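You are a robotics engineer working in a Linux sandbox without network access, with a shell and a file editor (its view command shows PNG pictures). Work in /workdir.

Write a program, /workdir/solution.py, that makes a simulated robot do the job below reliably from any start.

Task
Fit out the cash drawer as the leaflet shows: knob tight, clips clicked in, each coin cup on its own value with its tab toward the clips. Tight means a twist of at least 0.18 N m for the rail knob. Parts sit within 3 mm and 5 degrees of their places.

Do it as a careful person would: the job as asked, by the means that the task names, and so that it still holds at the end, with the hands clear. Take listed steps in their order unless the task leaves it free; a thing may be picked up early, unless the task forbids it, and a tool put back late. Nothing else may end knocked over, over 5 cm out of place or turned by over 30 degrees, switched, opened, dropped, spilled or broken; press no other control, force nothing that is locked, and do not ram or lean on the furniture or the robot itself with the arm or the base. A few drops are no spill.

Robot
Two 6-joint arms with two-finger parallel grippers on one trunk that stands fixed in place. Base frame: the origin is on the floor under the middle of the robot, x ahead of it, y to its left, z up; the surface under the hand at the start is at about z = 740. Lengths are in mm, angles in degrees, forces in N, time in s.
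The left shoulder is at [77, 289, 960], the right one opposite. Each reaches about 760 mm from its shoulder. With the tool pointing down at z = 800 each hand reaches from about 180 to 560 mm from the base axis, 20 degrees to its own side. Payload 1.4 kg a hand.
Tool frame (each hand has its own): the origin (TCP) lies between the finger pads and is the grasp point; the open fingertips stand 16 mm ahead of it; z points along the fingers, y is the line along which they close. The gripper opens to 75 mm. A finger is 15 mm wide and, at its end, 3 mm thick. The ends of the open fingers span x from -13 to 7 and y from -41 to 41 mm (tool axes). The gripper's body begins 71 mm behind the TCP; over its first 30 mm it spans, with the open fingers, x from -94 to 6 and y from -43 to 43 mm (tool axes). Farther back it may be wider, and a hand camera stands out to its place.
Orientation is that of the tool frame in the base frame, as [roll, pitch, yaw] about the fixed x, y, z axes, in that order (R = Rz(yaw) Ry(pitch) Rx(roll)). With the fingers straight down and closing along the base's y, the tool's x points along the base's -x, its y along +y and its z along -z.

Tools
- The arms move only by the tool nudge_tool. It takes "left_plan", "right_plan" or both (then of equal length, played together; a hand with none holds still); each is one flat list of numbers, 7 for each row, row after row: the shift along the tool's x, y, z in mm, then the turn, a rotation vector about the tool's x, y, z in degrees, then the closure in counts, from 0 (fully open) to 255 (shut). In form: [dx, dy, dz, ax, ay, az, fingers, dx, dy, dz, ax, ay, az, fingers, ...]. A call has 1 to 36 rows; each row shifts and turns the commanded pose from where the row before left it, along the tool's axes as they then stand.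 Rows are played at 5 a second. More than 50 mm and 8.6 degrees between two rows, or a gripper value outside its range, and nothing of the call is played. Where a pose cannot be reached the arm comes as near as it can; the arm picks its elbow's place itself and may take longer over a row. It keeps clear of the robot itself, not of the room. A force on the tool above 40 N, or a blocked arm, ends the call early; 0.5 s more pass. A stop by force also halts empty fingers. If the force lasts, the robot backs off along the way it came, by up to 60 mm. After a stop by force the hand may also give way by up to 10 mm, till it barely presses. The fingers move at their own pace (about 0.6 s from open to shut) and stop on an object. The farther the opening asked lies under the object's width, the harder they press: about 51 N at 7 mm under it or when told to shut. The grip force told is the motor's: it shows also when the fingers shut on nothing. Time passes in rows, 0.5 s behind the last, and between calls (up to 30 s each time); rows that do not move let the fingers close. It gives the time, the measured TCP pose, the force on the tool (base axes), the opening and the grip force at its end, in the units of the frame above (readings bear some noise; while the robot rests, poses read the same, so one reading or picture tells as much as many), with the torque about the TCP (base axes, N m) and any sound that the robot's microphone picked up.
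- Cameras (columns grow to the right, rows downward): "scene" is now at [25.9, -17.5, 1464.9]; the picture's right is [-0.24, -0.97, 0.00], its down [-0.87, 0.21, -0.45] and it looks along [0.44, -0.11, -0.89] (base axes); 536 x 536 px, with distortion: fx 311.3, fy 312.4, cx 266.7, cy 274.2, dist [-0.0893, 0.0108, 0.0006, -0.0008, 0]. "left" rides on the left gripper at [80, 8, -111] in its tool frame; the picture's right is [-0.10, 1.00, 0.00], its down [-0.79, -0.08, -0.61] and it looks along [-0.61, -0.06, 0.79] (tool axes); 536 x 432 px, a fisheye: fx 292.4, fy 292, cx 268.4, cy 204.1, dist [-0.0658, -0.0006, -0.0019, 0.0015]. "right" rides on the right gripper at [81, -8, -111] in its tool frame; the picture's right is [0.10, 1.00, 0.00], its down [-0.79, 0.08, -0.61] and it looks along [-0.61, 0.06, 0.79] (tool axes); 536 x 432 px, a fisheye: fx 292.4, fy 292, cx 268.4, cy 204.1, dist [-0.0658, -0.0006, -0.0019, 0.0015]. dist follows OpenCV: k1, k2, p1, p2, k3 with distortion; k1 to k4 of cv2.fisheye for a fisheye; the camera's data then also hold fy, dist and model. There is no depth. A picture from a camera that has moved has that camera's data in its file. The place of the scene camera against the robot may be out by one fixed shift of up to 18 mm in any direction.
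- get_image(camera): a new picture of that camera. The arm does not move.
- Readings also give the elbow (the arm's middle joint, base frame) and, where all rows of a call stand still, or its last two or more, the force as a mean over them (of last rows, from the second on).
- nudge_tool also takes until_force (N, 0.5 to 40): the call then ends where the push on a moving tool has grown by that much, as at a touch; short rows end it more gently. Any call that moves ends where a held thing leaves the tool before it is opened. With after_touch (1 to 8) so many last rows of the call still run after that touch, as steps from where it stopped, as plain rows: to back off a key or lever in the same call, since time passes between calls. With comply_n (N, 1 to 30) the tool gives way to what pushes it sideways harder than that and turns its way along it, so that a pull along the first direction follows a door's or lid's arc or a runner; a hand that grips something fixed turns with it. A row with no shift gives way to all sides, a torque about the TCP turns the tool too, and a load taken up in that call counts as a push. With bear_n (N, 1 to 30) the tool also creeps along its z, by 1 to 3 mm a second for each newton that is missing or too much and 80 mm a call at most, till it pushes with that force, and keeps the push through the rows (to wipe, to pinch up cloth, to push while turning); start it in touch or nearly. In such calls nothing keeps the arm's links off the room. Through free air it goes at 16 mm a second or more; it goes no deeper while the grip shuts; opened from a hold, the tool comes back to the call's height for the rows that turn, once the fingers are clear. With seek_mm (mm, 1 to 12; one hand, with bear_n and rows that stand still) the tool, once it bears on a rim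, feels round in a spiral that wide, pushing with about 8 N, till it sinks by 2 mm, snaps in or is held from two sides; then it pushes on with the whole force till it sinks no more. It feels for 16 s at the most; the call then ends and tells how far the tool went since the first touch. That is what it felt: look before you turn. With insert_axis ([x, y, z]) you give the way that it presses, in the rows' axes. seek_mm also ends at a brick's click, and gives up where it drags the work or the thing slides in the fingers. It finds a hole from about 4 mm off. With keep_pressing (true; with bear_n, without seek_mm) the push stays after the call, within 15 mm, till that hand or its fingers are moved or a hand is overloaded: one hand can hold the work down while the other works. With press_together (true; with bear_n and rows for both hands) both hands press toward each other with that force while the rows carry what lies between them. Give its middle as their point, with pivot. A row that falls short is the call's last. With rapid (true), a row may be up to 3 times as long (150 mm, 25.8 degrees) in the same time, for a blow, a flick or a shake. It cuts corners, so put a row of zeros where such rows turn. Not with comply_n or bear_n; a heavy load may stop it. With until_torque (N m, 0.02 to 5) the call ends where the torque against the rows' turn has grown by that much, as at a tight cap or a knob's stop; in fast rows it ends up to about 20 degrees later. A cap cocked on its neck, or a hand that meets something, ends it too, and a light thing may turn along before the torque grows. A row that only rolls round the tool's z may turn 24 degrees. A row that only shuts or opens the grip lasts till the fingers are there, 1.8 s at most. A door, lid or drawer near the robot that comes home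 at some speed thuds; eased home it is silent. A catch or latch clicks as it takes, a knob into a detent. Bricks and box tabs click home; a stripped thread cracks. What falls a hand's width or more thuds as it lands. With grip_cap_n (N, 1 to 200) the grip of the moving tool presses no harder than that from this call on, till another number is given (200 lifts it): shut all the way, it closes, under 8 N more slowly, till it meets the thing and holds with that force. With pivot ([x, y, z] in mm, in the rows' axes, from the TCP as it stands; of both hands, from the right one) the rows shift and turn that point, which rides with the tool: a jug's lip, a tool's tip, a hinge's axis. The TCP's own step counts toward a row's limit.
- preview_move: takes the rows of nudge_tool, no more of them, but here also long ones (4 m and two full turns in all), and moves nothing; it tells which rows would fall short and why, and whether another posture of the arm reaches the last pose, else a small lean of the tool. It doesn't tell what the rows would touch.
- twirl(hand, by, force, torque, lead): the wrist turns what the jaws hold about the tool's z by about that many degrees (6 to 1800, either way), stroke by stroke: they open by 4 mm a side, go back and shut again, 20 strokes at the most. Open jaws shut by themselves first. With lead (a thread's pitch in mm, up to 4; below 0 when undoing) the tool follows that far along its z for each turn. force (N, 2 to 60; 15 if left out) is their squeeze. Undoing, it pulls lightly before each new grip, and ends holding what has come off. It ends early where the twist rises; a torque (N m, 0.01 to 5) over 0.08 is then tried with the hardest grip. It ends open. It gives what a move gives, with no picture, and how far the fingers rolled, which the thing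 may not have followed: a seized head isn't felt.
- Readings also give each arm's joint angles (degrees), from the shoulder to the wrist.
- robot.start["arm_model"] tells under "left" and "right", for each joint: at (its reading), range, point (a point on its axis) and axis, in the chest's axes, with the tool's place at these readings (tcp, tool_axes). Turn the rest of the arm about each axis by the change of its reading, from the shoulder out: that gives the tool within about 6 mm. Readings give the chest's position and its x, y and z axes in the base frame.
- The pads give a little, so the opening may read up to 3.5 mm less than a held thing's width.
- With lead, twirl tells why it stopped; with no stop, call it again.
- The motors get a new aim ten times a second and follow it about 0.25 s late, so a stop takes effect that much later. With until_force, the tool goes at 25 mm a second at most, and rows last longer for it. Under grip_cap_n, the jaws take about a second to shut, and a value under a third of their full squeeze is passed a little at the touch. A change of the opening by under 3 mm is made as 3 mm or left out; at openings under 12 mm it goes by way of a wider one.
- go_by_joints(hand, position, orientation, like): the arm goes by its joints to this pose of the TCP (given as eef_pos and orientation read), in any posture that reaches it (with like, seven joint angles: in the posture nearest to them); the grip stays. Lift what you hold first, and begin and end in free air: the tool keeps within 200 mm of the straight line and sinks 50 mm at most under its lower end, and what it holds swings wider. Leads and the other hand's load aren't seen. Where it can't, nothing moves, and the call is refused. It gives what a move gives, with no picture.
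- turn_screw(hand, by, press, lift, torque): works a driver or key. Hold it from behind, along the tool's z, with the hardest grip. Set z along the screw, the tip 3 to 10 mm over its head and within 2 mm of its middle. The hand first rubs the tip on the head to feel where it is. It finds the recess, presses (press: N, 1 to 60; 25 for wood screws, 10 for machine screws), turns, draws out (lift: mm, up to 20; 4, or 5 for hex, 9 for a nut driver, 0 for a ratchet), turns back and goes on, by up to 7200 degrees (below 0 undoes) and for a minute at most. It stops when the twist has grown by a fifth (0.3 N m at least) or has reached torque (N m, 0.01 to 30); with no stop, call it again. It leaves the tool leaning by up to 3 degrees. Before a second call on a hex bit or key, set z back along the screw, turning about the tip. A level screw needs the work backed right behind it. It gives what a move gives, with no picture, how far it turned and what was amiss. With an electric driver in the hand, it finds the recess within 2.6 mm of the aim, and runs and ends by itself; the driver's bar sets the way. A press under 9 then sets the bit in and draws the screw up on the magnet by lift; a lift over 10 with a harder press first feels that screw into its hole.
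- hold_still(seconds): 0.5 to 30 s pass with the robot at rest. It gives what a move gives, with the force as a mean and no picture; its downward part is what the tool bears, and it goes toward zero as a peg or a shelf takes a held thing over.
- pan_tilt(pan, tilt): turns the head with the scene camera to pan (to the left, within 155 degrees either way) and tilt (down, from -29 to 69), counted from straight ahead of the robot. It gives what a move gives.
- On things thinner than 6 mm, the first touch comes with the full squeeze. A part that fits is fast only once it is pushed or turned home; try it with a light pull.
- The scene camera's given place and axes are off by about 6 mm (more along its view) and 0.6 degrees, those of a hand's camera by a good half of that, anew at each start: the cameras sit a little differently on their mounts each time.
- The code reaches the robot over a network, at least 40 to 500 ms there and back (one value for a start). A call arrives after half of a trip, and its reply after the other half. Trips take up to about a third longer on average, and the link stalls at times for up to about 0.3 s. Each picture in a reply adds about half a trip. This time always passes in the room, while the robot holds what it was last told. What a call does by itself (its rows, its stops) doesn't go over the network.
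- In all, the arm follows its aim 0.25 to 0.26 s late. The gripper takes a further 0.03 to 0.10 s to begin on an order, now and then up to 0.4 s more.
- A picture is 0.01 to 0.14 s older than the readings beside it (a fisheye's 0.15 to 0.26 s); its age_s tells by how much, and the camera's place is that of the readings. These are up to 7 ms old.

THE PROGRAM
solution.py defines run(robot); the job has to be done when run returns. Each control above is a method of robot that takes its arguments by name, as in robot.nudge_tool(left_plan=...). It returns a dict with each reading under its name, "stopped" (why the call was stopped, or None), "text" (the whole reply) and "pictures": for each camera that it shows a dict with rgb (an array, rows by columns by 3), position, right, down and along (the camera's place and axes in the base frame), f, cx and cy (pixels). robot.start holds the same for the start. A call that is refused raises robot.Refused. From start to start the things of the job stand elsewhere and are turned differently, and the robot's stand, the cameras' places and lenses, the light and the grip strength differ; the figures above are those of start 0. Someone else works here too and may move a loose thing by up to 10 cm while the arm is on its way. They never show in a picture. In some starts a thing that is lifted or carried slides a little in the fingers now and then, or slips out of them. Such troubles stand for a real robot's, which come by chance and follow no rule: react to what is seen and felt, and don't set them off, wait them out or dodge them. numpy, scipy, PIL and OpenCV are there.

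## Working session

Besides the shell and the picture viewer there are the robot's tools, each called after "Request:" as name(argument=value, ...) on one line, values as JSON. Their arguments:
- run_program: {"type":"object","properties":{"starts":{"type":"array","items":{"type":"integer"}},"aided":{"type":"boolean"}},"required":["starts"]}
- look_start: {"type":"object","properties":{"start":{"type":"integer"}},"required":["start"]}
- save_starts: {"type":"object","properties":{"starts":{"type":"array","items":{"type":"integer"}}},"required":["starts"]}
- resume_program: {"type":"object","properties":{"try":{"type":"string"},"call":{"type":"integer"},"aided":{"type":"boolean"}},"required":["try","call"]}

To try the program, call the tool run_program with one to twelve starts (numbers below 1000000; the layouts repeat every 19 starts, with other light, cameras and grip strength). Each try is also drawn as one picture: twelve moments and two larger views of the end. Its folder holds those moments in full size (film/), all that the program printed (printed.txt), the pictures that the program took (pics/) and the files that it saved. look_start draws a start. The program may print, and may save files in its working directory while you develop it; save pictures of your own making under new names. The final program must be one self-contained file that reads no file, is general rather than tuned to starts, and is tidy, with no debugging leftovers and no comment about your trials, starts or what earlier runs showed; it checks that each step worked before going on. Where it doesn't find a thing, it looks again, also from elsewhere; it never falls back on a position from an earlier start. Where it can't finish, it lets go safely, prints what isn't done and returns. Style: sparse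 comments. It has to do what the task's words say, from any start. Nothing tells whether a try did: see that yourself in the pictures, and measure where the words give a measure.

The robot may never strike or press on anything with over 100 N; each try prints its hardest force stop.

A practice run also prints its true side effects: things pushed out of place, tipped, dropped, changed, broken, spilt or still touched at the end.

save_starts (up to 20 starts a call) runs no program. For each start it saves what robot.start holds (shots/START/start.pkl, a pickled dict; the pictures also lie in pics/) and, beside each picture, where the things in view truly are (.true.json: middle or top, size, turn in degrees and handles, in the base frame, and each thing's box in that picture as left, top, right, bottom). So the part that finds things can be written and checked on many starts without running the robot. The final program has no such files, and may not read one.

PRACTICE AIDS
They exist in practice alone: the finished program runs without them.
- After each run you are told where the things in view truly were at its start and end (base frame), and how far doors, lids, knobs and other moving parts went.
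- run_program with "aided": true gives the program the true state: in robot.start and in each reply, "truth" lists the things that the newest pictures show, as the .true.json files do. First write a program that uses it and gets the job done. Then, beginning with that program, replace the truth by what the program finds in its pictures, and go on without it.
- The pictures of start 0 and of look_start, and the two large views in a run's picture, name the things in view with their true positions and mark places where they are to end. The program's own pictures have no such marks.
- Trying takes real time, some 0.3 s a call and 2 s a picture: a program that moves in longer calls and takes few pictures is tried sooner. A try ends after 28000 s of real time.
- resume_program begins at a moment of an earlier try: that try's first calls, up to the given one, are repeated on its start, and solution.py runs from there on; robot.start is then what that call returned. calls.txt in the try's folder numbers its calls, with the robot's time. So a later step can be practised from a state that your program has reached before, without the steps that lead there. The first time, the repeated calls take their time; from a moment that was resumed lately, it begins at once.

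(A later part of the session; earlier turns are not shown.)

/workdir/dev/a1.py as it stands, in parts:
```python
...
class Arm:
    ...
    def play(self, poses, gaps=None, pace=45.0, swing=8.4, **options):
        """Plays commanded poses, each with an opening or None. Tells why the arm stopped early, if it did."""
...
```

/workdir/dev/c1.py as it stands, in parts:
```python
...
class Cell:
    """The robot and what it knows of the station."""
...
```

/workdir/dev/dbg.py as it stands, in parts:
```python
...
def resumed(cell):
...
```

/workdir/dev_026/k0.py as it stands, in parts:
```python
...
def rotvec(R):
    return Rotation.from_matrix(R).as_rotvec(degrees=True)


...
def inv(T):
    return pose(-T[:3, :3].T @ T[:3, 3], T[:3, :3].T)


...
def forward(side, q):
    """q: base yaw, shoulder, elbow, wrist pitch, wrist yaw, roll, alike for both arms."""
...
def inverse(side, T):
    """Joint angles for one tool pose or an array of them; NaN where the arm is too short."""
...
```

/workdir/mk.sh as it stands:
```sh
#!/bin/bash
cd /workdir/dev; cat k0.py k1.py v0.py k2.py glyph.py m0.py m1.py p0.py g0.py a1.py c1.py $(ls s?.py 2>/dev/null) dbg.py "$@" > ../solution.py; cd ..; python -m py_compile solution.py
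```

```bash
cd /workdir; cat dev/s3.py dev/main.py dev/m0.py dev/m1.py dev/k2.py; cat lg.sh tr.sh q1.py
```

```text
def sits(cell, view, arm, thing, goal):
    """Updates the thing from a picture, and tells whether it is at its goal."""
    part, others = thing.part, cell.seen(thing, arm)
    there = Sighting(view, part, goal, others, spread((1.2, 1.2, 0.8), (0.7, 0.7, 1.5)))
    free = track(view, part, there.T, others)
    best = free if free.score > there.score + 0.08 else there
    far, turn = difference(part, best.T, goal)
    log("sits", thing.name, there, free, far, turn)  #D
    thing.T, thing.sure = best.T, best.score > 0.5
    return thing.sure and far < (5 if part is KNOB else 2.7) and turn < 4.5


def fit(cell, thing, goals, seat, fees=0.0, tries=8):
    """Brings the thing to one of the goals, and tells whether it is seen to sit there."""
    shunned, fumbles, blanks = [], 0, 0
    for _ in range(tries):
        arm, leg = cell.holder(thing), None
        try:
            if blanks > 1 or not arm and not cell.find(thing):
                break
            planner = Planner(cell, thing, goals, fees, shunned)
            leg = arm and fumbles in (2, 4) and planner.plan(arm, True) or planner.plan(arm)
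            log("PLAN", thing.name, leg)  #D
            if not leg:
                thing.sure, blanks = False, blanks + (not arm)
                if arm:
                    put_away(cell, arm)
                continue
            if not arm:
                fumbles = 0
                if not take(cell, thing, leg.take):
                    continue
            if leg.meeting is not None:
                hand_over(cell, leg)
            arm = leg.put.arm
            (seat if leg.final else set_down)(Guide(cell, arm, leg.put.T))
            let_go(arm, leg.put.gap, leg.put.way)
            view = arm.look()
            goal = leg.put.T @ pose(Z * 6.7 * (thing.part is KNOB))
            if leg.final and (sits(cell, view, arm, thing, goal) or thing.fast):
                thing.T, thing.sure, thing.done = goal, True, True
                return True
            thing.sure = cell.spot(view, arm, thing, 1)
        except Trouble as trouble:
            log("TROUBLE", thing.name, trouble)  #D
            fumbles += 1
            if not arm and leg:
                shunned.append(leg.take.W)
    if arm := cell.holder(thing):
        put_away(cell, arm)
    return False


def fit_dividers(cell):
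    for divider in sorted(cell.dividers, key=lambda t: t.centre[1] if t.sure else 1e4):
        taken = [round(t.T[1, 3]) for t in cell.dividers if t.done]
        slots = [y for y in (-75, 0, 75) if y not in taken]
        if not divider.done:
            fit(cell, divider, [pose((39.6, slots[0], FLOOR), rz(a)) for a in (0, 180)], seat_divider)
    return all(t.done for t in cell.dividers)


def fit_rail(cell):
    return cell.rail.done or fit(cell, cell.rail, [pose((RAIL_X, 0, LEDGE), rz(a)) for a in (-90, 90)], seat_rail)


def fit_knob(cell):
    knob = cell.knob
    for _ in range(4):
        if not knob.fast and (knob.done or fit(cell, knob, [pose((RAIL_X, 0, RAIL_TOP), rz(a)) for a in range(0, 360, 15)], seat_knob)):
            try:
                tighten(cell)
                knob.fast = True
            except Trouble as trouble:
                log("TROUBLE", trouble)  #D
                knob.done = knob.sure
    return knob.fast


def fit_clips(cell):
    """Clips behind the rail go first, while the way over it is free. Those from the holder go to the farthest socket first,
    so that a nearer one can serve as a stop, but they leave the farthest ones to clips that lie about."""
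    def order(clip):
        return (3, 0) if clip.T is None else (1 if clip.at_home else 0 if clip.centre[0] > 150 else 2, clip.centre[1])

    for choosy in (True, False):
        for clip in sorted(cell.clips, key=order):
            if not clip.done:
                sockets = [T[1, 3] for T in cell.free_sockets(clip)]
                if choosy and clip.at_home:
                    strays = sum(not t.done and order(t)[0] > 1 for t in cell.clips)
                    sockets = [sockets[max(0, len(sockets) - 1 - strays)]]
                fit(cell, clip, [pose((RAIL_X, y, RAIL_TOP)) for y in sockets], seat_clip, np.subtract(sockets, sockets[-1]) / 50)
            if clip.done and not clip.fast:
                press_clip(cell, clip)
    return all(t.done and t.fast for t in cell.clips)


def check(cell):
    """Looks at each fitted part once more, and again from another side at one that seems amiss."""
    doubtful = [thing for thing in cell.things if thing.done]
    for target in ((-70, -75, 20), (50, -75, 30), (-70, 75, 20), (50, 75, 30)):
        arm, view = cell.look_at(target, ranges=(115, 150))
        for thing in [t for t in doubtful if np.linalg.norm(t.centre - target) < 110]:
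            goal = thing.T
            if sits(cell, view, arm, thing, goal):
                doubtful.remove(thing)
            thing.T, thing.sure = goal, True
    for thing in doubtful:
        goal, past, thing.done = thing.T, [], False
        while not thing.done and len(past) < 2:
            thing.T = goal
            arm, view = cell.look_at(thing.centre, None, past, thing=thing)
            past.append(view.T[:3, 3])
            thing.done = sits(cell, view, arm, thing, goal) or thing.fast


def fit_cups(cell):
    for x, paints in CUP_ROWS:
        for paint, y in list(zip(paints, COLUMNS))[::-1] * 2:
            if not cell.cups[paint].done:
                fit(cell, cell.cups[paint], [pose((x, y, FLOOR))], seat_cup)
    check(cell)
    return all(cup.done for cup in cell.cups.values())


def attempt(step, *arguments):
    try:
        return step(*arguments)
    except Exception as trouble:
        print("%s: %s" % (step.__name__, trouble))
        log("TROUBLE", step.__name__, trouble, "" if isinstance(trouble, Trouble) else "CRASH " + traceback.format_exc())  #D


def leave(cell):
    """Lets go of whatever is still held and takes the hands away."""
    for arm in cell.arms:
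        if arm.held:
            attempt(put_away, cell, arm)
    for arm in cell.arms * 2:
        if arm.posture and not arm.parked:
            attempt(arm.park)


def run(robot):
    cell = Cell(robot)
    try:
        if not resumed(cell):  #D
            cell.begin()  #U
        for step in (fit_dividers, fit_rail, fit_knob, fit_clips, fit_cups):
            if not any(attempt(step, cell) for _ in range(3)):
                break
            log("=====", step.__name__)  #D
    except Trouble as trouble:
        print("Stopped:", trouble)
    finally:
        leave(cell)
    undone = [t.name for t in cell.things if not (t.done and (t.fast or t.part not in (KNOB, CLIP)))]
    print("Not done: " + ", ".join(undone) if undone else "The drawer is fitted out.")


# The station's frame lies on the mat under the drawer, with x toward the clips and y to the left.
TABLE, FLOOR, LEDGE, RAIL_TOP, RAIL_X, STUD_TOP = -14.0, 4.3, 43.3, 53.3, 114.5, 63.1
MAT = (-162.5, 162.5, -427.5, 427.5)
COLUMNS = (112.5, 37.5, -37.5, -112.5)
HOLDER_SOCKETS = (212, 256, 300, 344)
CUP_ROWS = ((-52.3, ("white", "grey", "red", "blue")), (-103.4, ("orange", "green", "yellow", "purple")))


def circle(x, y, z, r):
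    return [(x + r * math.cos(a), y + r * math.sin(a), z) for a in np.arange(12) * math.pi / 6]


def square(x, y, z, r):
    return [(x - r, y - r, z), (x + r, y - r, z), (x + r, y + r, z), (x - r, y + r, z)]


def make_board():
    m = Model().box(-230, 480, -720, 720, -40, TABLE, "table", False)
    m.box(*MAT, -1, 0, "mat").box(*MAT, TABLE, -1, "wood", False)
    for s in (1, -1):
        m.box(-10.7, 10.7, s * 154.6, s * 162.6, 0, 7.3, "wood")
        for x, out in ((-136.3, -1), (132.7, 1)):
            m.box(x, x + 8 * out, s * 132.8, s * 162.6, 0, 7.3, "wood")
            m.box(x, x - 21.8 * out, s * 154.6, s * 162.6, 0, 7.3, "wood")
        m.box(s * 70, s * 80, 382, 418, 0, 8, "wood")
        for y in (215, 255, 295):
            for x in (-129.7, -39.5):
                m.box(x - 5.7, x + 5.7, y + s * 2.5, y + s * 8.8, 0, 10.5, "wood")
    m.box(-144.3, -136.3, -10.7, 10.7, 0, 7.3, "wood").box(123.5, 147.5, 196, 360, 0, 47, "wood")
    for y in HOLDER_SOCKETS:
        m.outline(square(135.5, y, 47, 5.9), Z, "hole")
    return m.done()


def make_drawer():
    m = Model().box(-128, 131.9, -153.8, 153.8, 0, FLOOR, "drawer").box(-135.5, -128, -153.4, 153.4, 0, 45.1, "front")
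    m.box(-27.7, -25.1, -150.1, 150.1, FLOOR, 37.3, "drawer").box(104.2, 131.9, -150.1, 150.1, FLOOR, LEDGE, "drawer")
    m.box(-78.9, -76.9, -150.1, 150.1, FLOOR, 11.1, "drawer")
    for s in (1, -1):
        m.box(-128, 131.9, s * 150.1, s * 153.8, FLOOR, LEDGE, "drawer")
        for y0, y1 in ((2.7, 72.3), (77.7, 150.1)):
            m.box(-25.1, -19, s * y0, s * y1, FLOOR, 37.3, "drawer").box(98.2, 104.2, s * y0, s * y1, FLOOR, LEDGE, "drawer")
        m.rod((RAIL_X, s * 141, LEDGE), (RAIL_X, s * 141, 51.8), 2.3, "steel")
    for y in (-75, 0, 75):
        m.box(-128, -27.7, y - 1, y + 1, FLOOR, 11.1, "drawer")
    m.rod((RAIL_X, 0, LEDGE), (RAIL_X, 0, STUD_TOP), 3, "steel")
    for row, x in zip(LABELS, (0.3, -52.2, -103.3)):
        for text, y in zip(row, COLUMNS):
            write(m, text, x, y, FLOOR, {3: 15.4, 4: 13.1}.get(len(text), 18.45), "print")
    return m.done()


def make_rail():
    m = Model().box(-149.6, 149.6, -13.9, 13.9, 0, 10, "steel")
    for x in COLUMNS:
        m.outline(square(x, 0, 10, 5.2), Z, "hole").outline(square(x, 0, 0, 5.2)[::-1], -Z, "hole")
    for x in (-140.9, 0, 140.9):
        m.outline(circle(x, 0, 10, 3.4), Z, "hole").outline(circle(x, 0, 0, 3.4)[::-1], -Z, "hole")
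    return m.done()


def make_knob():
    m = Model().rod((0, 0, 0), (0, 0, 12.3), 7.8, "knob", 16).rod((0, 0, 12.3), (0, 0, 25.8), 13, "knob", 20)
    return m.outline(circle(0, 0, 25.8, 3), Z, "hole").outline(circle(0, 0, 0, 3)[::-1], -Z, "hole").done()


def make_clip():
    m = Model().box(-10.6, 10.6, -8.45, 8.45, 0.6, 17.4, "clip").box(-4.85, 4.85, -4.85, 4.85, -8, 0.6, "clip")
    for y in (6, -6):
        m.rod((-10.6, y, 10.3), (-26.1, y, 10.3), 0.95, "steel", 8).rod((-26.1, y, 10.3), (-78.3, y, -40), 0.95, "steel", 8)
    return m.rod((-78.3, -10.4, -40), (-78.3, 10.4, -40), 4.95, "clip").done()


def make_cup(paint):
    def ring(inset, r, z):
        return [(sx * (23.05 - inset - r) + r * math.cos(a), sy * (35.2 - inset - r) + r * math.sin(a), z)
                for k, (sx, sy) in enumerate(((1, 1), (-1, 1), (-1, -1), (1, -1)))
                for a in np.radians(90 * k + np.array([0, 45, 90]))]

    m = Model().loft(ring(3.5, 1.4, 0), ring(3.3, 1.4, 4), paint)
    lower, upper = (ring(1, 3, 0), ring(3.5, 1.4, 0)), (ring(0, 3, 29.5), ring(2.5, 1.4, 29.5))
    for k in range(12):
        m.loft(*([outer[k - 1], outer[k], inner[k], inner[k - 1]] for outer, inner in (lower, upper)), paint)
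    return m.box(19.6, 23.15, -15.8, 15.8, 29.5, 51.5, paint).done()


def make_leaflet():
    foot = np.array([(0, -210, 0), (0, 210, 0), (3, 210, 0), (3, -210, 0)], float)
    return Model().loft(foot, foot + (142, 0, 266), "paper").done(10)


FINGER = ((16, -6.5, 5.05, 3.9), (-14, -28.5, 7.55, 7.4), (-52.5, -47.5, 10.75, 19.9), (-62, -58, 11.55, 22))


@functools.cache
def make_hand(gap):
    m = Model()
    for s in (1, -1):
        cuts = [[(x, s * (gap / 2 + y), z) for x, y in ((x0, 0.9), (x1, 0.9), (x1, t), (x0, t))] for z, x0, x1, t in FINGER]
        for lower, upper in zip(cuts, cuts[1:]):
            m.loft(lower, upper, "hand")
    m.box(-94, 14, -gap / 2 - 26, gap / 2 + 26, -80, -57, "hand", False).box(-94, 8, -54, 54, -105, -70, "hand", False)
    return m.box(-80, -8, -36, 36, -230, -100, "hand", False).done()


def make_finger(side):
    m = Model()
    cuts = [[(x, side * y, z) for x, y in ((x0, 0), (x1, 0), (x1, t), (x0, t))] for z, x0, x1, t in FINGER]
    for lower, upper in zip(cuts, cuts[1:]):
        m.loft(lower, upper, "hand")
    return m.done()


def make_palm():
    """Body, camera and wrist, with some room to spare."""
    m = Model().box(-96, 11, -46, 46, -102, -66, "hand").box(-10, 85, -17, 17, -134, -116, "hand")
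    m.rod((88, -21, -121), (88, 21, -121), 18, "hand", 8).rod((-44, 0, -100), (-44, 0, -150), 36, "hand", 8)
    return m.rod((-44, 0, -150), (-44, 0, -215), 60, "hand", 8).done(8)


FINGERS, PALM = (make_finger(1), make_finger(-1)), make_palm()


def hand_at(W, gap):
    return [(FINGERS[0], shifted(W, W[:3, 1] * gap / 2)), (FINGERS[1], shifted(W, -W[:3, 1] * gap / 2)), (PALM, W)]


BOARD, DRAWER, LEAFLET = make_board(), make_drawer(), make_leaflet()
DECK = Model().box(-140, 158, -405, 405, 792, 855, "hand").done(12)
TRUNK = Model().rod((0, 0, 600), (0, 0, 1500), 75, "hand", 8).box(-148, 166, -413, 413, 784, 863, "hand").done(12)
HERE = np.eye(4)


class Part:
    """A kind of loose part: its model, the solids that show its colour, the ways it can lie and a fee for laying it so."""

    def __init__(self, kind, model, paint, rests, fees, turns, hulls=None, mass=None):
        self.kind, self.model, self.paint, self.rests, self.turns = kind, model, paint, rests, turns
        self.stands = [(rest, fee) for rest, fee in zip(rests, fees) if fee is not None]
        hulls = hulls or [corners for _, corners, its in model.solids if its == PAINT[paint]]
        self.hulls = sorted(hulls, key=lambda corners: -np.ptp(corners, axis=0).prod())
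        self.anchor = (self.hulls[0].min(0) + self.hulls[0].max(0)) / 2
        self.mass = self.anchor if mass is None else np.array(mass, float)


def cup_part(paint):
    model = make_cup(paint)
    body = np.vstack([corners for _, corners, _ in model.solids[1:-1]])
    rests = [np.eye(3), ry(90), ry(-90), rx(90), rx(-90), ry(-153)]
    return Part("cup", model, paint, rests, (0, 3, 3), 360, [np.unique(body, axis=0), model.solids[-1][1]])


DIVIDER = Part("divider", Model().box(-64, 64, -1.95, 1.95, 0, 39, "divider").done(), "divider", [np.eye(3), rx(90)], (None, 0), 180)
RAIL = Part("rail", make_rail(), "steel", [np.eye(3), rx(90)], (0,), 180)
KNOB = Part("knob", make_knob(), "knob", [np.eye(3), rx(180), rx(90), rx(70)], (0, 3, 2), 360, mass=(0, 0, 16))
CLIP = Part("clip", make_clip(), "clip", [rx(90.7), rx(-90.7), ry(24.3), rx(180)], (0, 0, 0), 360, mass=(-25, 0, -5))
CUPS = {paint: cup_part(paint) for _, paints in CUP_ROWS for paint in paints}
HOMES = {DIVIDER: [pose((-85, y, 0)) for y in (215, 255, 295)], RAIL: [pose((0, 400, 8))],
         CLIP: [pose((135.4, y, 47.7), ry(-2.1)) for y in HOLDER_SOCKETS]}
SOCKETS = [pose((RAIL_X, y, RAIL_TOP + 1.5)) for y in COLUMNS]


class Thing:
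    """One loose part: where it is believed to be, whether a hand's camera has seen it there, whether it is fitted."""

    def __init__(self, part, name, T=None):
        self.part, self.name, self.T = part, name, T
        self.sure = self.done = self.fast = False

    @property
    def body(self):
        return self.part.model, self.T

    @property
    def at_home(self):
        return any(max(difference(self.part, self.T, home)) < 5 for home in HOMES.get(self.part, ()))

    @property
    def centre(self):
        return apply(self.T, self.part.model.middle)


class Posture:
    """Kalman filter for where a hand truly is in the station's frame, given its joint readings.

    State: joint offsets (6), sag of the pitch joints (3), shift and turn of the arm's foot (6),
    of the tool (6), and a rest that holds only near the present pose (6)."""

    SPREAD = np.repeat((0.9, 3.0, 0.3, 11.0, 0.8, 1.2, 0.3, 0.7, 0.15), 3)

    def __init__(self, side, station):
        self.side, self.frame, self.foot = side, inv(station), np.array([60.0, 300.0 * side, 960.0])
        self.state, self.cov, self.last = np.zeros(27), np.diag(self.SPREAD ** 2), None
        self.state[6:9], self.state[13] = (0.3, 0.5, 1.0), -1.0
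        self.settle()

    def settle(self):
        self.base, self.tool = self.frame @ twist(self.state[9:15], self.foot), twist(self.state[15:21], np.zeros(3))
        self.from_base, self.from_tool = inv(self.base), inv(self.tool)
        self.rest_turn = rot(self.state[24:27])

    def bend(self, q, T):
        a, b, c = np.radians((q[..., 0], q[..., 1], q[..., 1] + q[..., 2] - 90))
        weight = T[..., :2, 3] - 110 * T[..., :2, 2] - self.foot[:2]
        lever = weight[..., 0] * np.cos(a) + weight[..., 1] * np.sin(a) - 20
        forearm = lever - UPPER * np.sin(b)
        hand = forearm - FORE * np.cos(c) - FORE_RISE * np.sin(c)
        bend = self.state[:6] + 0 * q
        bend[..., 1:4] += self.state[6:9] * np.stack([lever, forearm, hand], -1) / 300
        return bend

    def true(self, q):
        T = self.base @ forward(self.side, q + self.bend(q, forward(self.side, q))) @ self.tool
        return pose(T[:3, 3] + self.state[21:24], self.rest_turn @ T[:3, :3])

    def joints(self, W):
        """Joint readings at which the hand is truly at W, one pose or an array of them."""
        W = shifted(W, -self.state[21:24])
        W[..., :3, :3] = self.rest_turn.T @ W[..., :3, :3]
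        T = self.from_base @ W @ self.from_tool
        q = inverse(self.side, T)
        return q - self.bend(q, T)

    def foresee(self, q):
        """The hand's pose at q, its change with the state, and the root of its covariance."""
        if self.last is not None:
            keep = math.exp(-np.abs(q - self.last).sum() / 60)
            self.state[21:] *= keep
            self.cov[21:] *= keep
            self.cov[:, 21:] *= keep
            self.cov[21:, 21:] += np.diag(self.SPREAD[21:] ** 2 * (1.05 - keep ** 2))
        self.last, state, H = q, self.state, []
        for step in np.vstack([np.eye(27) * 0.01, np.zeros(27)]):
            self.state = state + step
            self.settle()
            H.append(self.true(q))
        W = H.pop()
        self.H = np.array([np.r_[T[:3, 3] - W[:3, 3], rotvec(T[:3, :3] @ W[:3, :3].T)] for T in H]).T / 0.01
        self.root = np.linalg.cholesky(self.H @ self.cov @ self.H.T)
        return W

    def learn(self, z, information):
        """z: the hand's error in units of the root; information: its inverse covariance, the prior's included."""
        gain = self.cov @ self.H.T @ np.linalg.inv(self.root).T
        self.state = self.state + gain @ z
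        self.cov = self.cov - gain @ (np.eye(6) - np.linalg.inv(information)) @ gain.T
        self.settle()

    def doubt(self, shift, turn):
        """Allows for a station that may have slid."""
        self.cov[9:15, 9:15] += np.diag((shift, shift, 0.2, 0.02, 0.02, turn)) ** 2
#!/bin/bash
# lg.sh <run_start> from to [pattern] [width]
awk -v a=$2 -v b=$3 '{n=substr($2,2)+0} n>=a && n<=b' runs/$1/log.txt | grep -E "${4:-.}" | cut -c1-${5:-190}
#!/bin/bash
# tr.sh <run number>: troubles of each start
for d in $(ls -d runs/$1_start* | sort -t t -k3 -n); do echo "== $d $(tail -1 $d/log.txt | cut -d' ' -f1,2) plans $(grep -c PLAN $d/log.txt) none $(grep -c 'PLAN.*None' $d/log.txt) slid $(grep -c SLID $d/log.txt)"; grep -E "TROUBLE|STOP (left|right)|PLAN.*None|SOUND" $d/log.txt | grep -v -E "torque grew|heard: snap$" | sed -E 's/\(the readings.*//' | awk '{k=$0; sub(/^[0-9]+ #[0-9]+ /,"",k); if(!(k in c)){o[++n]=k}; c[k]++; if(c[k]<=4) at[k]=at[k] " " $2} END{for(i=1;i<=n;i++) print "   ", c[o[i]] "x", substr(o[i],1,110), at[o[i]]}'; done
exec(open('off.py').read())
import sys
run=sys.argv[1]; a_i=int(sys.argv[2])
for n in map(int,sys.argv[3:]):
    c=cell_at(run,n); a=c.arms[a_i]
    print(n,'W',a.W[:3,3].round(1),'q',np.round(a.q),'aimq',np.round(inverse(a.side,a.aim)),'miss',(a.aim[:3,3]-a.reading[:3,3]).round(1),'F',a.force,'gap',a.gap)
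```

```bash
cd /workdir; grep -n "=====" runs/029_start29/log.txt; awk '/===== fit_rail/{f=1} f' runs/029_start29/log.txt | cut -c1-200 | head -60; cat dev/dbg.py | head -90
```

```text
157:202 #109 ===== fit_dividers
182:236 #132 ===== fit_rail
236 #132 ===== fit_rail
236 #132 PLAN knob <left c0.11 tilt15 tip[ 1.3  0.8 13.7] y[-0.5  0.9  0. ] gap42> -> <left c0.24 tilt15 tip[ 1.3  0.8 13.7] y[-0.5  0.9  0. ] gap42> goal[114.5   0.   53.3] r[  0.   0. -60.]
241 #134 look left [-92.  342.   72.8] fix [ 0.6  0.2 -0.3 -0.1 -0.1 -0.1] sup 0.68 425 True
241 #134 track knob <1.09 sup0.91 n85 col1.00 bl0.08 sh1.00 [-90.2 345.1   0. ] r[-0.1 -0.3  0.9]>
241 #134 take 0.5590577007188412 0.1874868410491118 2
242 #135 approach 13 [ 0.4  0.6 -0.1  0.2 -0.1 -0.1] [-0.7 -0.2  3.6]
243 #136 approach 0 [-0.  -0.6 -0.6  0.2 -0.1 -0.3] [ 0. -1.  3.]
244 #137 closed 24.0 26.0
246 #138 SOUND heard: thud
246 #138 STOP left stopped in row 7 (left hand): the held thing left the tool; the commanded pose is now the measured one
246 #138 TROUBLE knob it slipped out
248 #140 look left [ 26.4 289.7 219. ] fix [-2.  -0.8 -0.9 -0.1  0.1 -0.1] sup 0.73 337 True
248 #140 track knob <-0.35 sup0.00 n65 col0.00 bl0.04 sh1.00 [ 15.9 289.2 116.5] r[ -0.1  -0.1 -16.7]>
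248 #140 detect knob <-0.35 sup0.00 n65 col0.00 bl0.04 sh1.00 [ 15.9 289.2 116.5] r[ -0.1  -0.1 -16.7]> <0.63 sup0.65 n18 col1.00 bl0.04 sh0.37 [-30.9 330.7  25.8] r[180.   0.   0.]>
250 #142 look left [ -4.8 336.7 101.2] fix [ 0.2  1.1 -0.6  0.  -0.1  0.1] sup 0.72 335 True
250 #142 track knob <0.74 sup0.67 n76 col0.99 bl0.09 sh1.00 [-35.2 328.8  36. ] r[-178.2    0.2  -13.9]>
250 #142 detect knob <0.74 sup0.67 n76 col0.99 bl0.09 sh1.00 [-35.2 328.8  36. ] r[-178.2    0.2  -13.9]> <1.06 sup0.89 n61 col0.99 bl0.09 sh1.00 [-33.1 329.    0.1] r[ 0.  -0.3 -1. ]>
250 #142 PLAN knob <left c0.13 tilt15 tip[ 1.3  0.8 13.7] y[-0.5  0.9  0. ] gap42> -> <left c0.19 tilt15 tip[ 1.3  0.8 13.7] y[-0.5  0.9  0. ] gap42> goal[114.5   0.   53.3] r[  0.   0. -60.]
253 #144 look left [-37.4 326.   70.1] fix [ 0.5 -0.6  0.2 -0.  -0.1 -0.1] sup 0.68 350 True
253 #144 track knob <1.07 sup0.87 n86 col1.00 bl0.07 sh1.00 [-33.2 328.5   0.2] r[ 0.1 -0.3 -1. ]>
253 #144 take 0.6318793178279909 0.09694154998565105 2
255 #145 approach 13 [ 0.4 -0.7 -1.4 -0.1  0.2 -0. ] [0.2 0.6 2.5]
256 #146 approach 0 [ 0.  -1.1 -0.4 -0.1  0.3 -0. ] [-0.4 -0.2  2.6]
257 #147 closed 24.0 26.0
261 #149 look left [111.    0.5 108.6] fix [ 2.1 -1.2  0.5  0.  -0.1  0.1] sup 0.73 286 True
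261 #149 held <0.87 sup0.65 n85 col0.96 bl0.11 sh1.00 [111.    0.1  77.7] r[  0.    0.9 -59.9]> change [-0.  -0.1 -0.2] [-0.1  0.  -0. ]
262 #150 go 21.0 [0. 0. 0. 0.] is [-1.8  0.4 21.6] F [-6.4  2.9  0.2] M [0.7 0.6 0.6] gap 24.0
262 #151 look left [111.4   1.3 105. ] fix [ 0.1  0.4 -1.   0.1  0.   0.1] sup 0.69 284 True
262 #151 held <0.87 sup0.65 n85 col0.96 bl0.11 sh1.00 [113.4  -0.3  75.3] r[ -0.    0.6 -59.9]> change [ 0.1 -0.  -0.1] [-0. -0. -0.]
264 #152 go 14.0 [0. 0. 0. 0.] is [-1.2  0.9 10.7] F [ 0.9 -0.6 -0.4] M [0.8 0.2 0. ] gap 24.0
265 #153 go 4.7 [0. 0. 0. 0.] is [ 0.3 -0.2  9.2] F [-3.8  2.5  4.4] M [0.8 0.9 0.3] gap 24.0
267 #154 go 4.7 [-1.   0.6  0.   0. ] is [-0.8  0.   9.5] F [ 5.4 -3.   6.9] M [0.6 1.  0.1] gap 24.0
268 #155 go 4.7 [-0.2  1.6  0.   0. ] is [0.5 0.5 9.4] F [ 7.4 -3.4  8. ] M [1.2 1.6 0.1] gap 23.8
270 #156 go 4.7 [ 0.8 -0.4  0.   0. ] is [ 2.  -0.9  9.2] F [ 2.1 -1.4  6.1] M [1.  0.8 0.6] gap 23.8
271 #157 go 4.7 [-2.2  2.1  0.   0. ] is [-2.5  1.3  6.2] F [10.  -5.4  3.8] M [-0.1  2.3  0.3] gap 23.6
274 #160 look left [111.    0.7 130.9] fix [-0.  -1.3 -0.2  0.2  0.1  0. ] sup 0.67 260 True
274 #160 sits knob <1.07 sup0.88 n87 col0.98 bl0.07 sh1.00 [113.9  -0.7  60.1] r[  0.    0.  -59.9]> <1.07 sup0.88 n87 col0.98 bl0.07 sh1.00 [113.8  -0.7  60.2] r[  0.    0.1 -59.8]> 0.961043711606309
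278 #162 TROUBLE the arm fell short
280 #164 TROUBLE the arm fell short
282 #167 look left [104.3   1.3 122.5] fix [-0.1  1.3  0.7  0.1  0.3 -0.1] sup 0.20 267 False
282 #167 look left [104.3   1.3 122.5] fix [-11.5   1.9  -1.    0.1   0.3  -0.8] sup 0.51 250 True
282 #167 knob <0.92 sup0.69 n93 col0.98 bl0.09 sh1.00 [116.6  -1.9  54.9] r[0.5 0.6 0. ]>
290 #170 stroke 1 19 h 1.2 most 0.00 0.0 0.0
298 #173 stroke 2 19 h 0.8 most 0.00 0.07 0.0
307 #176 stroke 3 19 h 0.5 most 0.00 0.05 0.0
316 #179 stroke 4 19 h 0.5 most 0.00 0.06 0.0
320 #181 look left [59.5 27.4 89.4] fix [ 2.5 -1.6 -0.6 -0.  -0.   0.2] sup 0.28 411 False
320 #181 look left [59.5 27.4 89.4] fix [ 9.7 -4.2 -0.2  0.4  0.3  0.4] sup 0.77 401 True
320 #181 knob <0.86 sup0.66 n85 col0.91 bl0.09 sh1.00 [114.4   0.2  58.9] r[ 0.1  0.2 -0. ]>
326 #183 stroke 5 19 h 5.2 most 0.00 0.03 0.0
335 #186 stroke 6 19 h 4.8 most 0.00 0.08 0.0
345 #189 stroke 7 19 h 4.4 most 0.00 0.01 0.0
354 #192 stroke 8 19 h 3.9 most 0.00 0.08 0.0
357 #194 look left [59.4 28.1 90.4] fix [ 1.5 -0.4  0.2  0.3  0.2  0.3] sup 0.83 419 True
357 #194 knob <0.91 sup0.72 n79 col0.93 bl0.11 sh0.96 [114.5  -0.1  59.6] r[0.1 0.2 0. ]>
363 #196 stroke 9 19 h 5.8 most 0.00 0.05 0.0
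372 #199 stroke 10 19 h 5.4 most 0.00 0.08 0.0
381 #202 stroke 11 19 h 5.0 most 0.00 0.02 0.0
390 #205 stroke 12 19 h 4.6 most 0.00 0.06 0.0
394 #207 look left [60.8 25.7 92.7] fix [ 0.7 -0.5 -0.8  0.3  0.2  0.1] sup 0.83 415 True


import os, pickle, traceback
np.set_printoptions(precision=1, suppress=True, linewidth=200)
CLOCK = {"t": 0.0, "n": 0}


def log(*items):
    print("%.0f #%d" % (CLOCK["t"], CLOCK["n"]), *items, file=open("log.txt", "a"))


def brief(T):
    return "%s r%s" % (T[:3, 3], rotvec(T[:3, :3]))


Sighting.__str__ = lambda s: "<%.2f sup%.2f n%d col%.2f bl%.2f sh%.2f %s>" % (s.score, s.fit.support, s.fit.seen, s.colour, s.blotchy, s.share, brief(s.T))
Hold.__str__ = lambda h: "<%s c%.2f tilt%.0f tip%s y%s gap%.0f>" % (h.arm.name, h.cost, np.degrees(np.arccos(-h.W[2, 2])), apply(inv(h.T) @ h.W, (0, 0, 16)), (inv(h.T) @ h.W)[:3, 1], h.gap)
Leg.__str__ = lambda l: "%s -> %s %s%s%s" % (l.take, l.put, "ROUGH " * bool(l.take.rough), "PASS " * (l.meeting is not None), "goal" if l.final else "STOP") + brief(l.put.T)
_call, _look = Cell.call, Arm.look


def state_of(cell):
    return dict(things=[(t.T, t.sure, t.done, t.fast) for t in cell.things], leaflet=[T for _, T in cell.fixed[2:]], trunk=cell.trunk and cell.trunk[1],
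                scene_pose=getattr(cell, "scene_pose", None), scene_gain=cell.scene_gain,
                arms=[({k: v for k, v in vars(a).items() if k not in ("cell", "posture", "held")}, a.posture and dict(vars(a.posture)),
                       a.held and cell.things.index(a.held)) for a in cell.arms])


def restore(cell, s):
    for t, v in zip(cell.things, s["things"]):
        t.T, t.sure, t.done, t.fast = (*v, False)[:4]
    cell.fixed += [(LEAFLET, T) for T in s["leaflet"]]
    cell.trunk, cell.scene_pose, cell.scene_gain = (TRUNK, s["trunk"]), s["scene_pose"], s["scene_gain"]
    for a, (v, p, h) in zip(cell.arms, s["arms"]):
        vars(a).update(v)
        a.posture = Posture(a.side, HERE)
        vars(a.posture).update(p)
        a.held = None if h is None else cell.things[h]


def call(cell, name, **arguments):
    os.makedirs("state", exist_ok=True)
    pickle.dump(state_of(cell), open("state/%d.pkl" % CLOCK["n"], "wb"))
    reply = _call(cell, name, **arguments)
    CLOCK["t"], CLOCK["n"] = reply.get("time_s", CLOCK["t"]), CLOCK["n"] + 1
    cell.reply = reply
    for line in reply["text"].split("\n"):
        if "sound" in line or "heard" in line:
            log("SOUND", line)
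    return reply


Cell.call = call


def resumed(cell):
    if cell.robot.start["time_s"] == 0:
        return False
    folder, n = open("/workdir/resume.txt").read().split()
    restore(cell, pickle.load(open("/workdir/runs/%s/state/%s.pkl" % (folder, n), "rb")))
    CLOCK["n"] = int(n)
    for a in cell.arms:
        a.read(cell.robot.start)
    return True


_init = Cell.__init__


def init(cell, robot):
    if robot.start["time_s"] > 0:
        robot.start["pictures"] = pickle.load(open("/workdir/shots/0/start.pkl", "rb"))["pictures"]
    _init(cell, robot)


Cell.__init__ = init


def truth(cell, word):
    o = inv(cell.trunk[1])[:3, 3]
    o = np.array([round((o[0] - 25 + 4) / 50) * 50 + 25, round((o[1] - 10) / 50) * 50 + 10, 754])
    return [(np.array(t["centre"]) - o, {k: v for k, v in t.items() if k not in ("centre", "name", "box", "size")}) for t in cell.reply.get("truth", []) if word in t["name"]]
```

```bash
cd /workdir; sed -n '160,172p' runs/029_start29/calls.txt | cut -c1-400; python q1.py 029_start29 0 160 161 162 163 164 165 166 167 168 169 170 171 172; cat off.py; ls runs/029_start29 runs/029_start29/pics | head -30
```

```text
160 274.2 s get_image
161 277.6 s nudge_tool
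162 278.4 s nudge_tool
163 279.2 s nudge_tool
164 280.0 s nudge_tool
165 280.9 s nudge_tool
166 281.6 s nudge_tool
167 282.0 s get_image
168 283.7 s nudge_tool
169 285.1 s nudge_tool
170 289.6 s nudge_tool
171 293.0 s nudge_tool
172 294.0 s nudge_tool
160 W [111.1   1.2 130.9] q [-28.  56.  40.  61.   0.  -3.] aimq [-28.  57.  40.  62.   0.  -3.] miss [-1.2  1.9 -0.9] F [-11.    5.9  -1.8] gap 41.5
161 W [122.2 -10.5 123.7] q [-31.  63.  28.  73.  23.  77.] aimq [-31.  63.  28.  73.  23.  77.] miss [0. 0. 0.] F [ 6.6 -4.1 -1.7] gap 41.5
162 W [127.1 -11.1 124.5] q [-31.  64.  27.  73.  23.  77.] aimq [-31.  63.  29.  77.  23.  77.] miss [-18.4  10.2  -4.5] F [ 3.8 -1.1 -4.6] gap 41.5
163 W [126.5 -10.9 123.5] q [-31.  64.  28.  73.  23.  77.] aimq [-31.  64.  28.  73.  23.  77.] miss [0. 0. 0.] F [ 4.1 -0.7 -2.6] gap 41.5
164 W [122.6 -10.7 124.8] q [-31.  63.  28.  74.  23.  78.] aimq [-31.  63.  29.  77.  23.  77.] miss [-13.9   9.9  -4.3] F [ 2.8  0.1 -5.3] gap 41.5
165 W [120.9  -9.8 123.9] q [-31.  63.  29.  74.  23.  78.] aimq [-31.  63.  29.  74.  23.  78.] miss [0. 0. 0.] F [ 4.2 -1.5 -5.5] gap 41.5
166 W [105.7   0.2 119.2] q [-31.  61.  33.  75.  23.  78.] aimq [-31.  63.  29.  77.  23.  77.] miss [ 3.  -1.2  3.6] F [ 4.1 -0.7 -5.4] gap 41.5
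167 W [116.2  -0.6 122.8] q [-31.  61.  33.  76.  23.  78.] aimq [-31.  63.  29.  77.  23.  77.] miss [ 5.3 -3.   0.7] F [ 4.1 -0.7 -5.4] gap 41.5
168 W [59.8 27.8 91.9] q [-32.  54.  55.  73.  23.  77.] aimq [-32.  57.  50.  62.  23.  77.] miss [ 51.8 -32.   -2.2] F [ 6.6 -3.8  0.2] gap 41.5
169 W [60.4 28.  93. ] q [-32.  53.  55.  73.  23.  77.] aimq [-32.  57.  50.  62.  23.  77.] miss [ 51.1 -32.2  -3.4] F [-5.5  4.8 -1.1] gap 0.0
170 W [64.4 34.8 90.9] q [-26.  54.  53.  73. -20. -79.] aimq [-26.  58.  48.  63. -21. -79.] miss [ 50.7 -32.6  -1.2] F [-10.2   3.8  -0.8] gap 0.0
171 W [60.4 27.9 91.8] q [-32.  53.  55.  73.  22.  77.] aimq [-32.  57.  50.  62.  23.  77.] miss [ 51.1 -32.1  -2.7] F [-2.   1.3  0.3] gap 40.0
172 W [60.3 28.  91.6] q [-32.  53.  55.  73.  23.  77.] aimq [-32.  57.  50.  62.  23.  77.] miss [ 51.3 -32.2  -2.5] F [ 1.8 -0.4  0.9] gap 0.0
# offline cell from a saved state
exec(open('show.py').read().split("if __name__")[0])
for _f in ['dev/a1.py','dev/c1.py']+sorted(glob.glob('dev/s?.py'))+['dev/dbg.py']: exec(compile(open(_f).read(),_f,'exec'))
np.set_printoptions(precision=2,suppress=True,linewidth=200)
def log(*a): print(*a)
class Bot:
    start=pickle.load(open('shots/0/start.pkl','rb'))
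def cell_at(run,n):
    run=glob.glob('runs/'+run+'*')[0][5:]; c=Cell(Bot()); restore(c,state(run,n)); c.run=run; return c
def view_at(c,n):
    v=shot(c.run,n,None); balance(v,c.seen(None,c.arms['right' in picture(c.run,n)]),np.ones(3)); return v
runs/029_start29:
calls.txt
film
film.png
log.txt
pics
printed.txt
solution.py
state

runs/029_start29/pics:
000_left.json
000_left.png
000_right.json
000_right.png
000_scene.json
000_scene.png
005_scene.json
005_scene.png
008_left.json
008_left.png
010_left.json
010_left.png
013_left.json
013_left.png
015_left.json
015_left.png
018_left.json
018_left.png
023_right.json
```

```bash
cd /workdir; cat > dev/e12.py <<'E'


def run(robot):
    cell = Cell(robot)
    resumed(cell)
    arm = cell.arms[0]
    def tell(tag):
        print(tag, "q", np.round(arm.q, 1), "aimq", np.round(inverse(1, arm.aim), 1), "miss", arm.aim[:3, 3] - arm.reading[:3, 3])
        print("   ", cell.reply["text"][:900].replace("\n", " | "))
    base = np.array([-31, 63, 29, 77, 23, 77.0])
    for d in ([0, 0, 0, 0, 0, 0], [0, 0, 0, 0, -23, -77], [0, 0, 0, 0, -23, 0], [0, 0, 0, 0, 0, -77], [0, -8, 15, 0, 0, 0], [0, -8, 15, 8, 0, 0], [0, -8, 15, 8, -23, -77], [0, -8, 15, 8, -23, 0]):
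        T = forward(1, base + d)
        step = inv(arm.aim) @ T
        r = robot.preview_move(left_plan=[*map(float, step[:3, 3]), *map(float, rotvec(step[:3, :3])), 100])
        print(base + d, r["text"][:400].replace("\n", " | "))
    arm.play([forward(1, base - (0, 4, 0, 0, 0, 0)), forward(1, base)])
    tell("a")
    arm.play([forward(1, base)])
    tell("b")
    arm.play([forward(1, base + (0, -8, 15, -15, 0, 0))])
    tell("c")
E
./mk.sh e12.py; echo "029_start29 160" > resume.txt
```

```text
(no output)
```

Request:
resume_program(try="029_start29", call=160, aided=true)

```text
start 29: the program ran to its end; ended at 279 s after 11 calls; force stops 0; side effects: none; picture: runs/030_start29/film.png
truly, at the start (base frame, mm): note divider middle [340.0, 275.0, 774.0], turned -90.0 degrees; note divider middle [340.0, 315.0, 774.0], turned -90.0 degrees; note divider middle [340.0, 355.0, 774.0], turned -90.0 degrees; clip rail middle [425.0, 460.0, 767.0], turned 0.0 degrees; coin cup middle [461.0, -381.0, 778.0], turned -95.0 degrees; coin cup middle [402.0, -189.0, 780.0], turned 89.0 degrees; coin cup middle [473.0, -274.0, 780.0], turned 111.0 degrees; coin cup middle [305.0, -175.0, 780.0], turned -90.0 degrees; coin cup middle [558.0, -324.0, 780.0], turned 1.0 degrees; coin cup middle [580.0, -155.0, 780.0], turned -52.0 degrees; coin cup middle [298.0, -266.0, 780.0], turned 119.0 degrees; coin cup middle [465.0, -175.0, 780.0], turned -90.0 degrees; rail knob middle [335.0, 405.0, 767.0], turned -90.0 degrees; note clip middle [525.0, 404.0, 787.0], turned -90.0 degrees; note clip middle [564.0, 239.0, 760.0], turned -74.0 degrees; note clip middle [479.0, 294.0, 764.0], turned 135.0 degrees
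truly, at the end (base frame, mm): note divider middle [465.0, -15.0, 778.0], turned -90.0 degrees; note divider middle [465.0, 60.0, 778.0], turned -90.0 degrees; note divider middle [465.0, 134.0, 778.0], turned -90.0 degrees; clip rail middle [539.0, 60.0, 803.0], turned -90.0 degrees; coin cup middle [461.0, -382.0, 777.0], turned -94.0 degrees; coin cup middle [402.0, -189.0, 780.0], turned 89.0 degrees; coin cup middle [473.0, -274.0, 780.0], turned 111.0 degrees; coin cup middle [305.0, -175.0, 780.0], turned -90.0 degrees; coin cup middle [558.0, -324.0, 780.0], turned 1.0 degrees; coin cup middle [580.0, -155.0, 780.0], turned -52.0 degrees; coin cup middle [298.0, -266.0, 780.0], turned 119.0 degrees; coin cup middle [465.0, -175.0, 780.0], turned -90.0 degrees; rail knob middle [539.0, 60.0, 827.0], turned -138.0 degrees; note clip middle [525.0, 404.0, 787.0], turned -90.0 degrees; note clip middle [564.0, 239.0, 760.0], turned -74.0 degrees; note clip middle [479.0, 294.0, 764.0], turned 135.0 degrees
angles: [31.2, 63.1, 0.0, 28.0, 72.7, 112.7, 76.8] | left_elbow: [278.9, 168.1, 1080.1] | right_eef_pos: [298.5, -519.7, 931.0] | right_orientation: [179.9, 0.2, 150.0] | right_force: [0.5, -0.1, 0.4] | right_torque: [0.01, -0.04, 0.04] | right_finger_gap: 74.8 | right_grasp_force: 0.1 | right_joint angles: [-41.2, 21.5, 0.0, 90.1, 68.3, 89.9, -11.2] | right_elbow: [148.2, -377.0, 1206.1] | left joints allow a turn about the tool's z of: [0.0, -40.0] | chest position: [0.1, -0.0, 960.2] | chest axes: [[1.0, 0.0, 0.0], [0.0, 1.0, 0.0], [0.0, 0.0, 1.0]] | head pan, tilt: [0.1, 59.9]
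b q [-31.2  63.4  28.1  72.3  22.7  76.8] aimq [-31.  63.  29.  77.  23.  77.] miss [-17.9  13.7  -4.8]
    time_s: 278.6 | left_eef_pos: [553.0, 30.6, 894.8] | left_orientation: [-168.0, 25.1, -128.4] | left_force: [-8.9, 7.3, -4.3] | left_mean force: [-8.97, 6.81, -3.54] | left_torque: [-0.44, -0.67, -0.06] | left_finger_gap: 41.5 | left_grasp_force: 0.0 | left_joint angles: [31.2, 63.6, 0.0, 27.8, 72.3, 112.7, 76.8] | left_elbow: [279.0, 167.1, 1078.1] | right_eef_pos: [298.5, -519.7, 931.0] | right_orientation: [179.9, 0.2, 150.0] | right_force: [0.1, -0.7, 0.2] | right_mean force: [0.14, -0.28, 0.13] | right_torque: [-0.01, -0.02, 0.0] | right_finger_gap: 74.8 | right_grasp_force: 0.2 | right_joint angles: [-41.2, 21.5, 0.0, 90.1, 68.3, 89.9, -11.2] | right_elbow: [148.2, -377.0, 1206.1] | left joints allow a turn about the tool's z of: [0.0, -40.0] | chest position: [0.1, -0.0, 960.2] | chest axes: [[1.0, 0.0, 0.0], [0.0, 1.0, 0.0], [0.0, 0.0, 1.0]] | head pan, tilt: [0.1, 59.9]
c q [-31.1  56.4  41.9  63.9  22.9  76.9] aimq [-31.  55.  44.  62.  23.  77.] miss [1.9 0.2 3.9]
    time_s: 279.4 | left_eef_pos: [549.2, 34.5, 894.7] | left_orientation: [-166.3, 25.5, -127.4] | left_force: [9.1, -5.2, 0.0] | left_torque: [0.05, 0.09, 0.02] | left_finger_gap: 41.5 | left_grasp_force: 0.1 | left_joint angles: [31.1, 56.3, 0.0, 42.1, 63.7, 113.0, 76.9] | left_elbow: [265.0, 176.1, 1106.0] | right_eef_pos: [298.5, -519.7, 931.0] | right_orientation: [179.9, 0.2, 150.0] | right_force: [-0.6, -0.2, -0.7] | right_torque: [0.02, 0.01, 0.01] | right_finger_gap: 74.8 | right_grasp_force: 0.1 | right_joint angles: [-41.2, 21.5, 0.0, 90.1, 68.3, 89.9, -11.2] | right_elbow: [148.2, -377.0, 1206.1] | left joints allow a turn about the tool's z of: [20.0, -40.0] | chest position: [0.1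, -0.0, 960.2] | chest axes: [[1.0, 0.0, 0.0], [0.0, 1.0, 0.0], [0.0, 0.0, 1.0]] | head pan, tilt: [0.1, 59.9]
```

```bash
cd /workdir; cat runs/030_start29/printed.txt | cut -c1-420 | head -12; cat runs/030_start29/log.txt | head; grep -rh "fell short\|short" runs/02[5-9]*/log.txt | cut -c1-150 | sort | uniq -c | sort -rn | head -20
```

```text
[-31.  63.  29.  77.  23.  77.] every row is in reach
[-31.  63.  29.  77.   0.   0.] every row is in reach
[-31.  63.  29.  77.   0.  77.] every row is in reach
[-31.  63.  29.  77.  23.   0.] every row is in reach
[-31.  55.  44.  77.  23.  77.] every row is in reach
[-31.  55.  44.  85.  23.  77.] every row is in reach
[-31.  55.  44.  85.   0.   0.] every row is in reach
[-31.  55.  44.  85.   0.  77.] every row is in reach
a q [-31.2  63.   28.2  72.6  22.7  76.7] aimq [-31.  63.  29.  77.  23.  77.] miss [-16.6  13.   -7.7]
    time_s: 277.7 | left_eef_pos: [551.7, 31.3, 897.7] | left_orientation: [-168.1, 25.1, -128.5] | left_force: [-8.2, 7.0, -3.0] | left_torque: [-0.4, -0.58, -0.02] | left_finger_gap: 41.5 | left_grasp_force: 0.0 | left_joint angles: [31.2, 63.1, 0.0, 28.0, 72.7, 112.7, 76.8] | left_elbow: [278.9, 168.1, 1080.1] | right_eef_pos: [298.5, -519.7, 931.0] | right_orientation: [179.9, 0.2, 150.0] | right_force: [0.5, -0.
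b q [-31.2  63.4  28.1  72.3  22.7  76.8] aimq [-31.  63.  29.  77.  23.  77.] miss [-17.9  13.7  -4.8]
    time_s: 278.6 | left_eef_pos: [553.0, 30.6, 894.8] | left_orientation: [-168.0, 25.1, -128.4] | left_force: [-8.9, 7.3, -4.3] | left_mean force: [-8.97, 6.81, -3.54] | left_torque: [-0.44, -0.67, -0.06] | left_finger_gap: 41.5 | left_grasp_force: 0.0 | left_joint angles: [31.2, 63.6, 0.0, 27.8, 72.3, 112.7, 76.8] | left_elbow: [279.0, 167.1, 1078.1] | right_eef_pos: [298.5, -519.7, 931.0] | right_orientation: [17
      1 614 #338 TROUBLE clip the arm fell short
      1 597 #290 TROUBLE the arm fell short
      1 595 #436 TROUBLE green cup the arm fell short
      1 595 #288 TROUBLE the arm fell short
      1 591 #434 TROUBLE green cup the arm fell short
      1 504 #216 TROUBLE clip the arm fell short
      1 443 #229 TROUBLE the arm fell short
      1 436 #223 TROUBLE the arm fell short
      1 280 #164 TROUBLE the arm fell short
      1 278 #162 TROUBLE the arm fell shortcat: runs/030_start29/log.txt: No such file or directory
```

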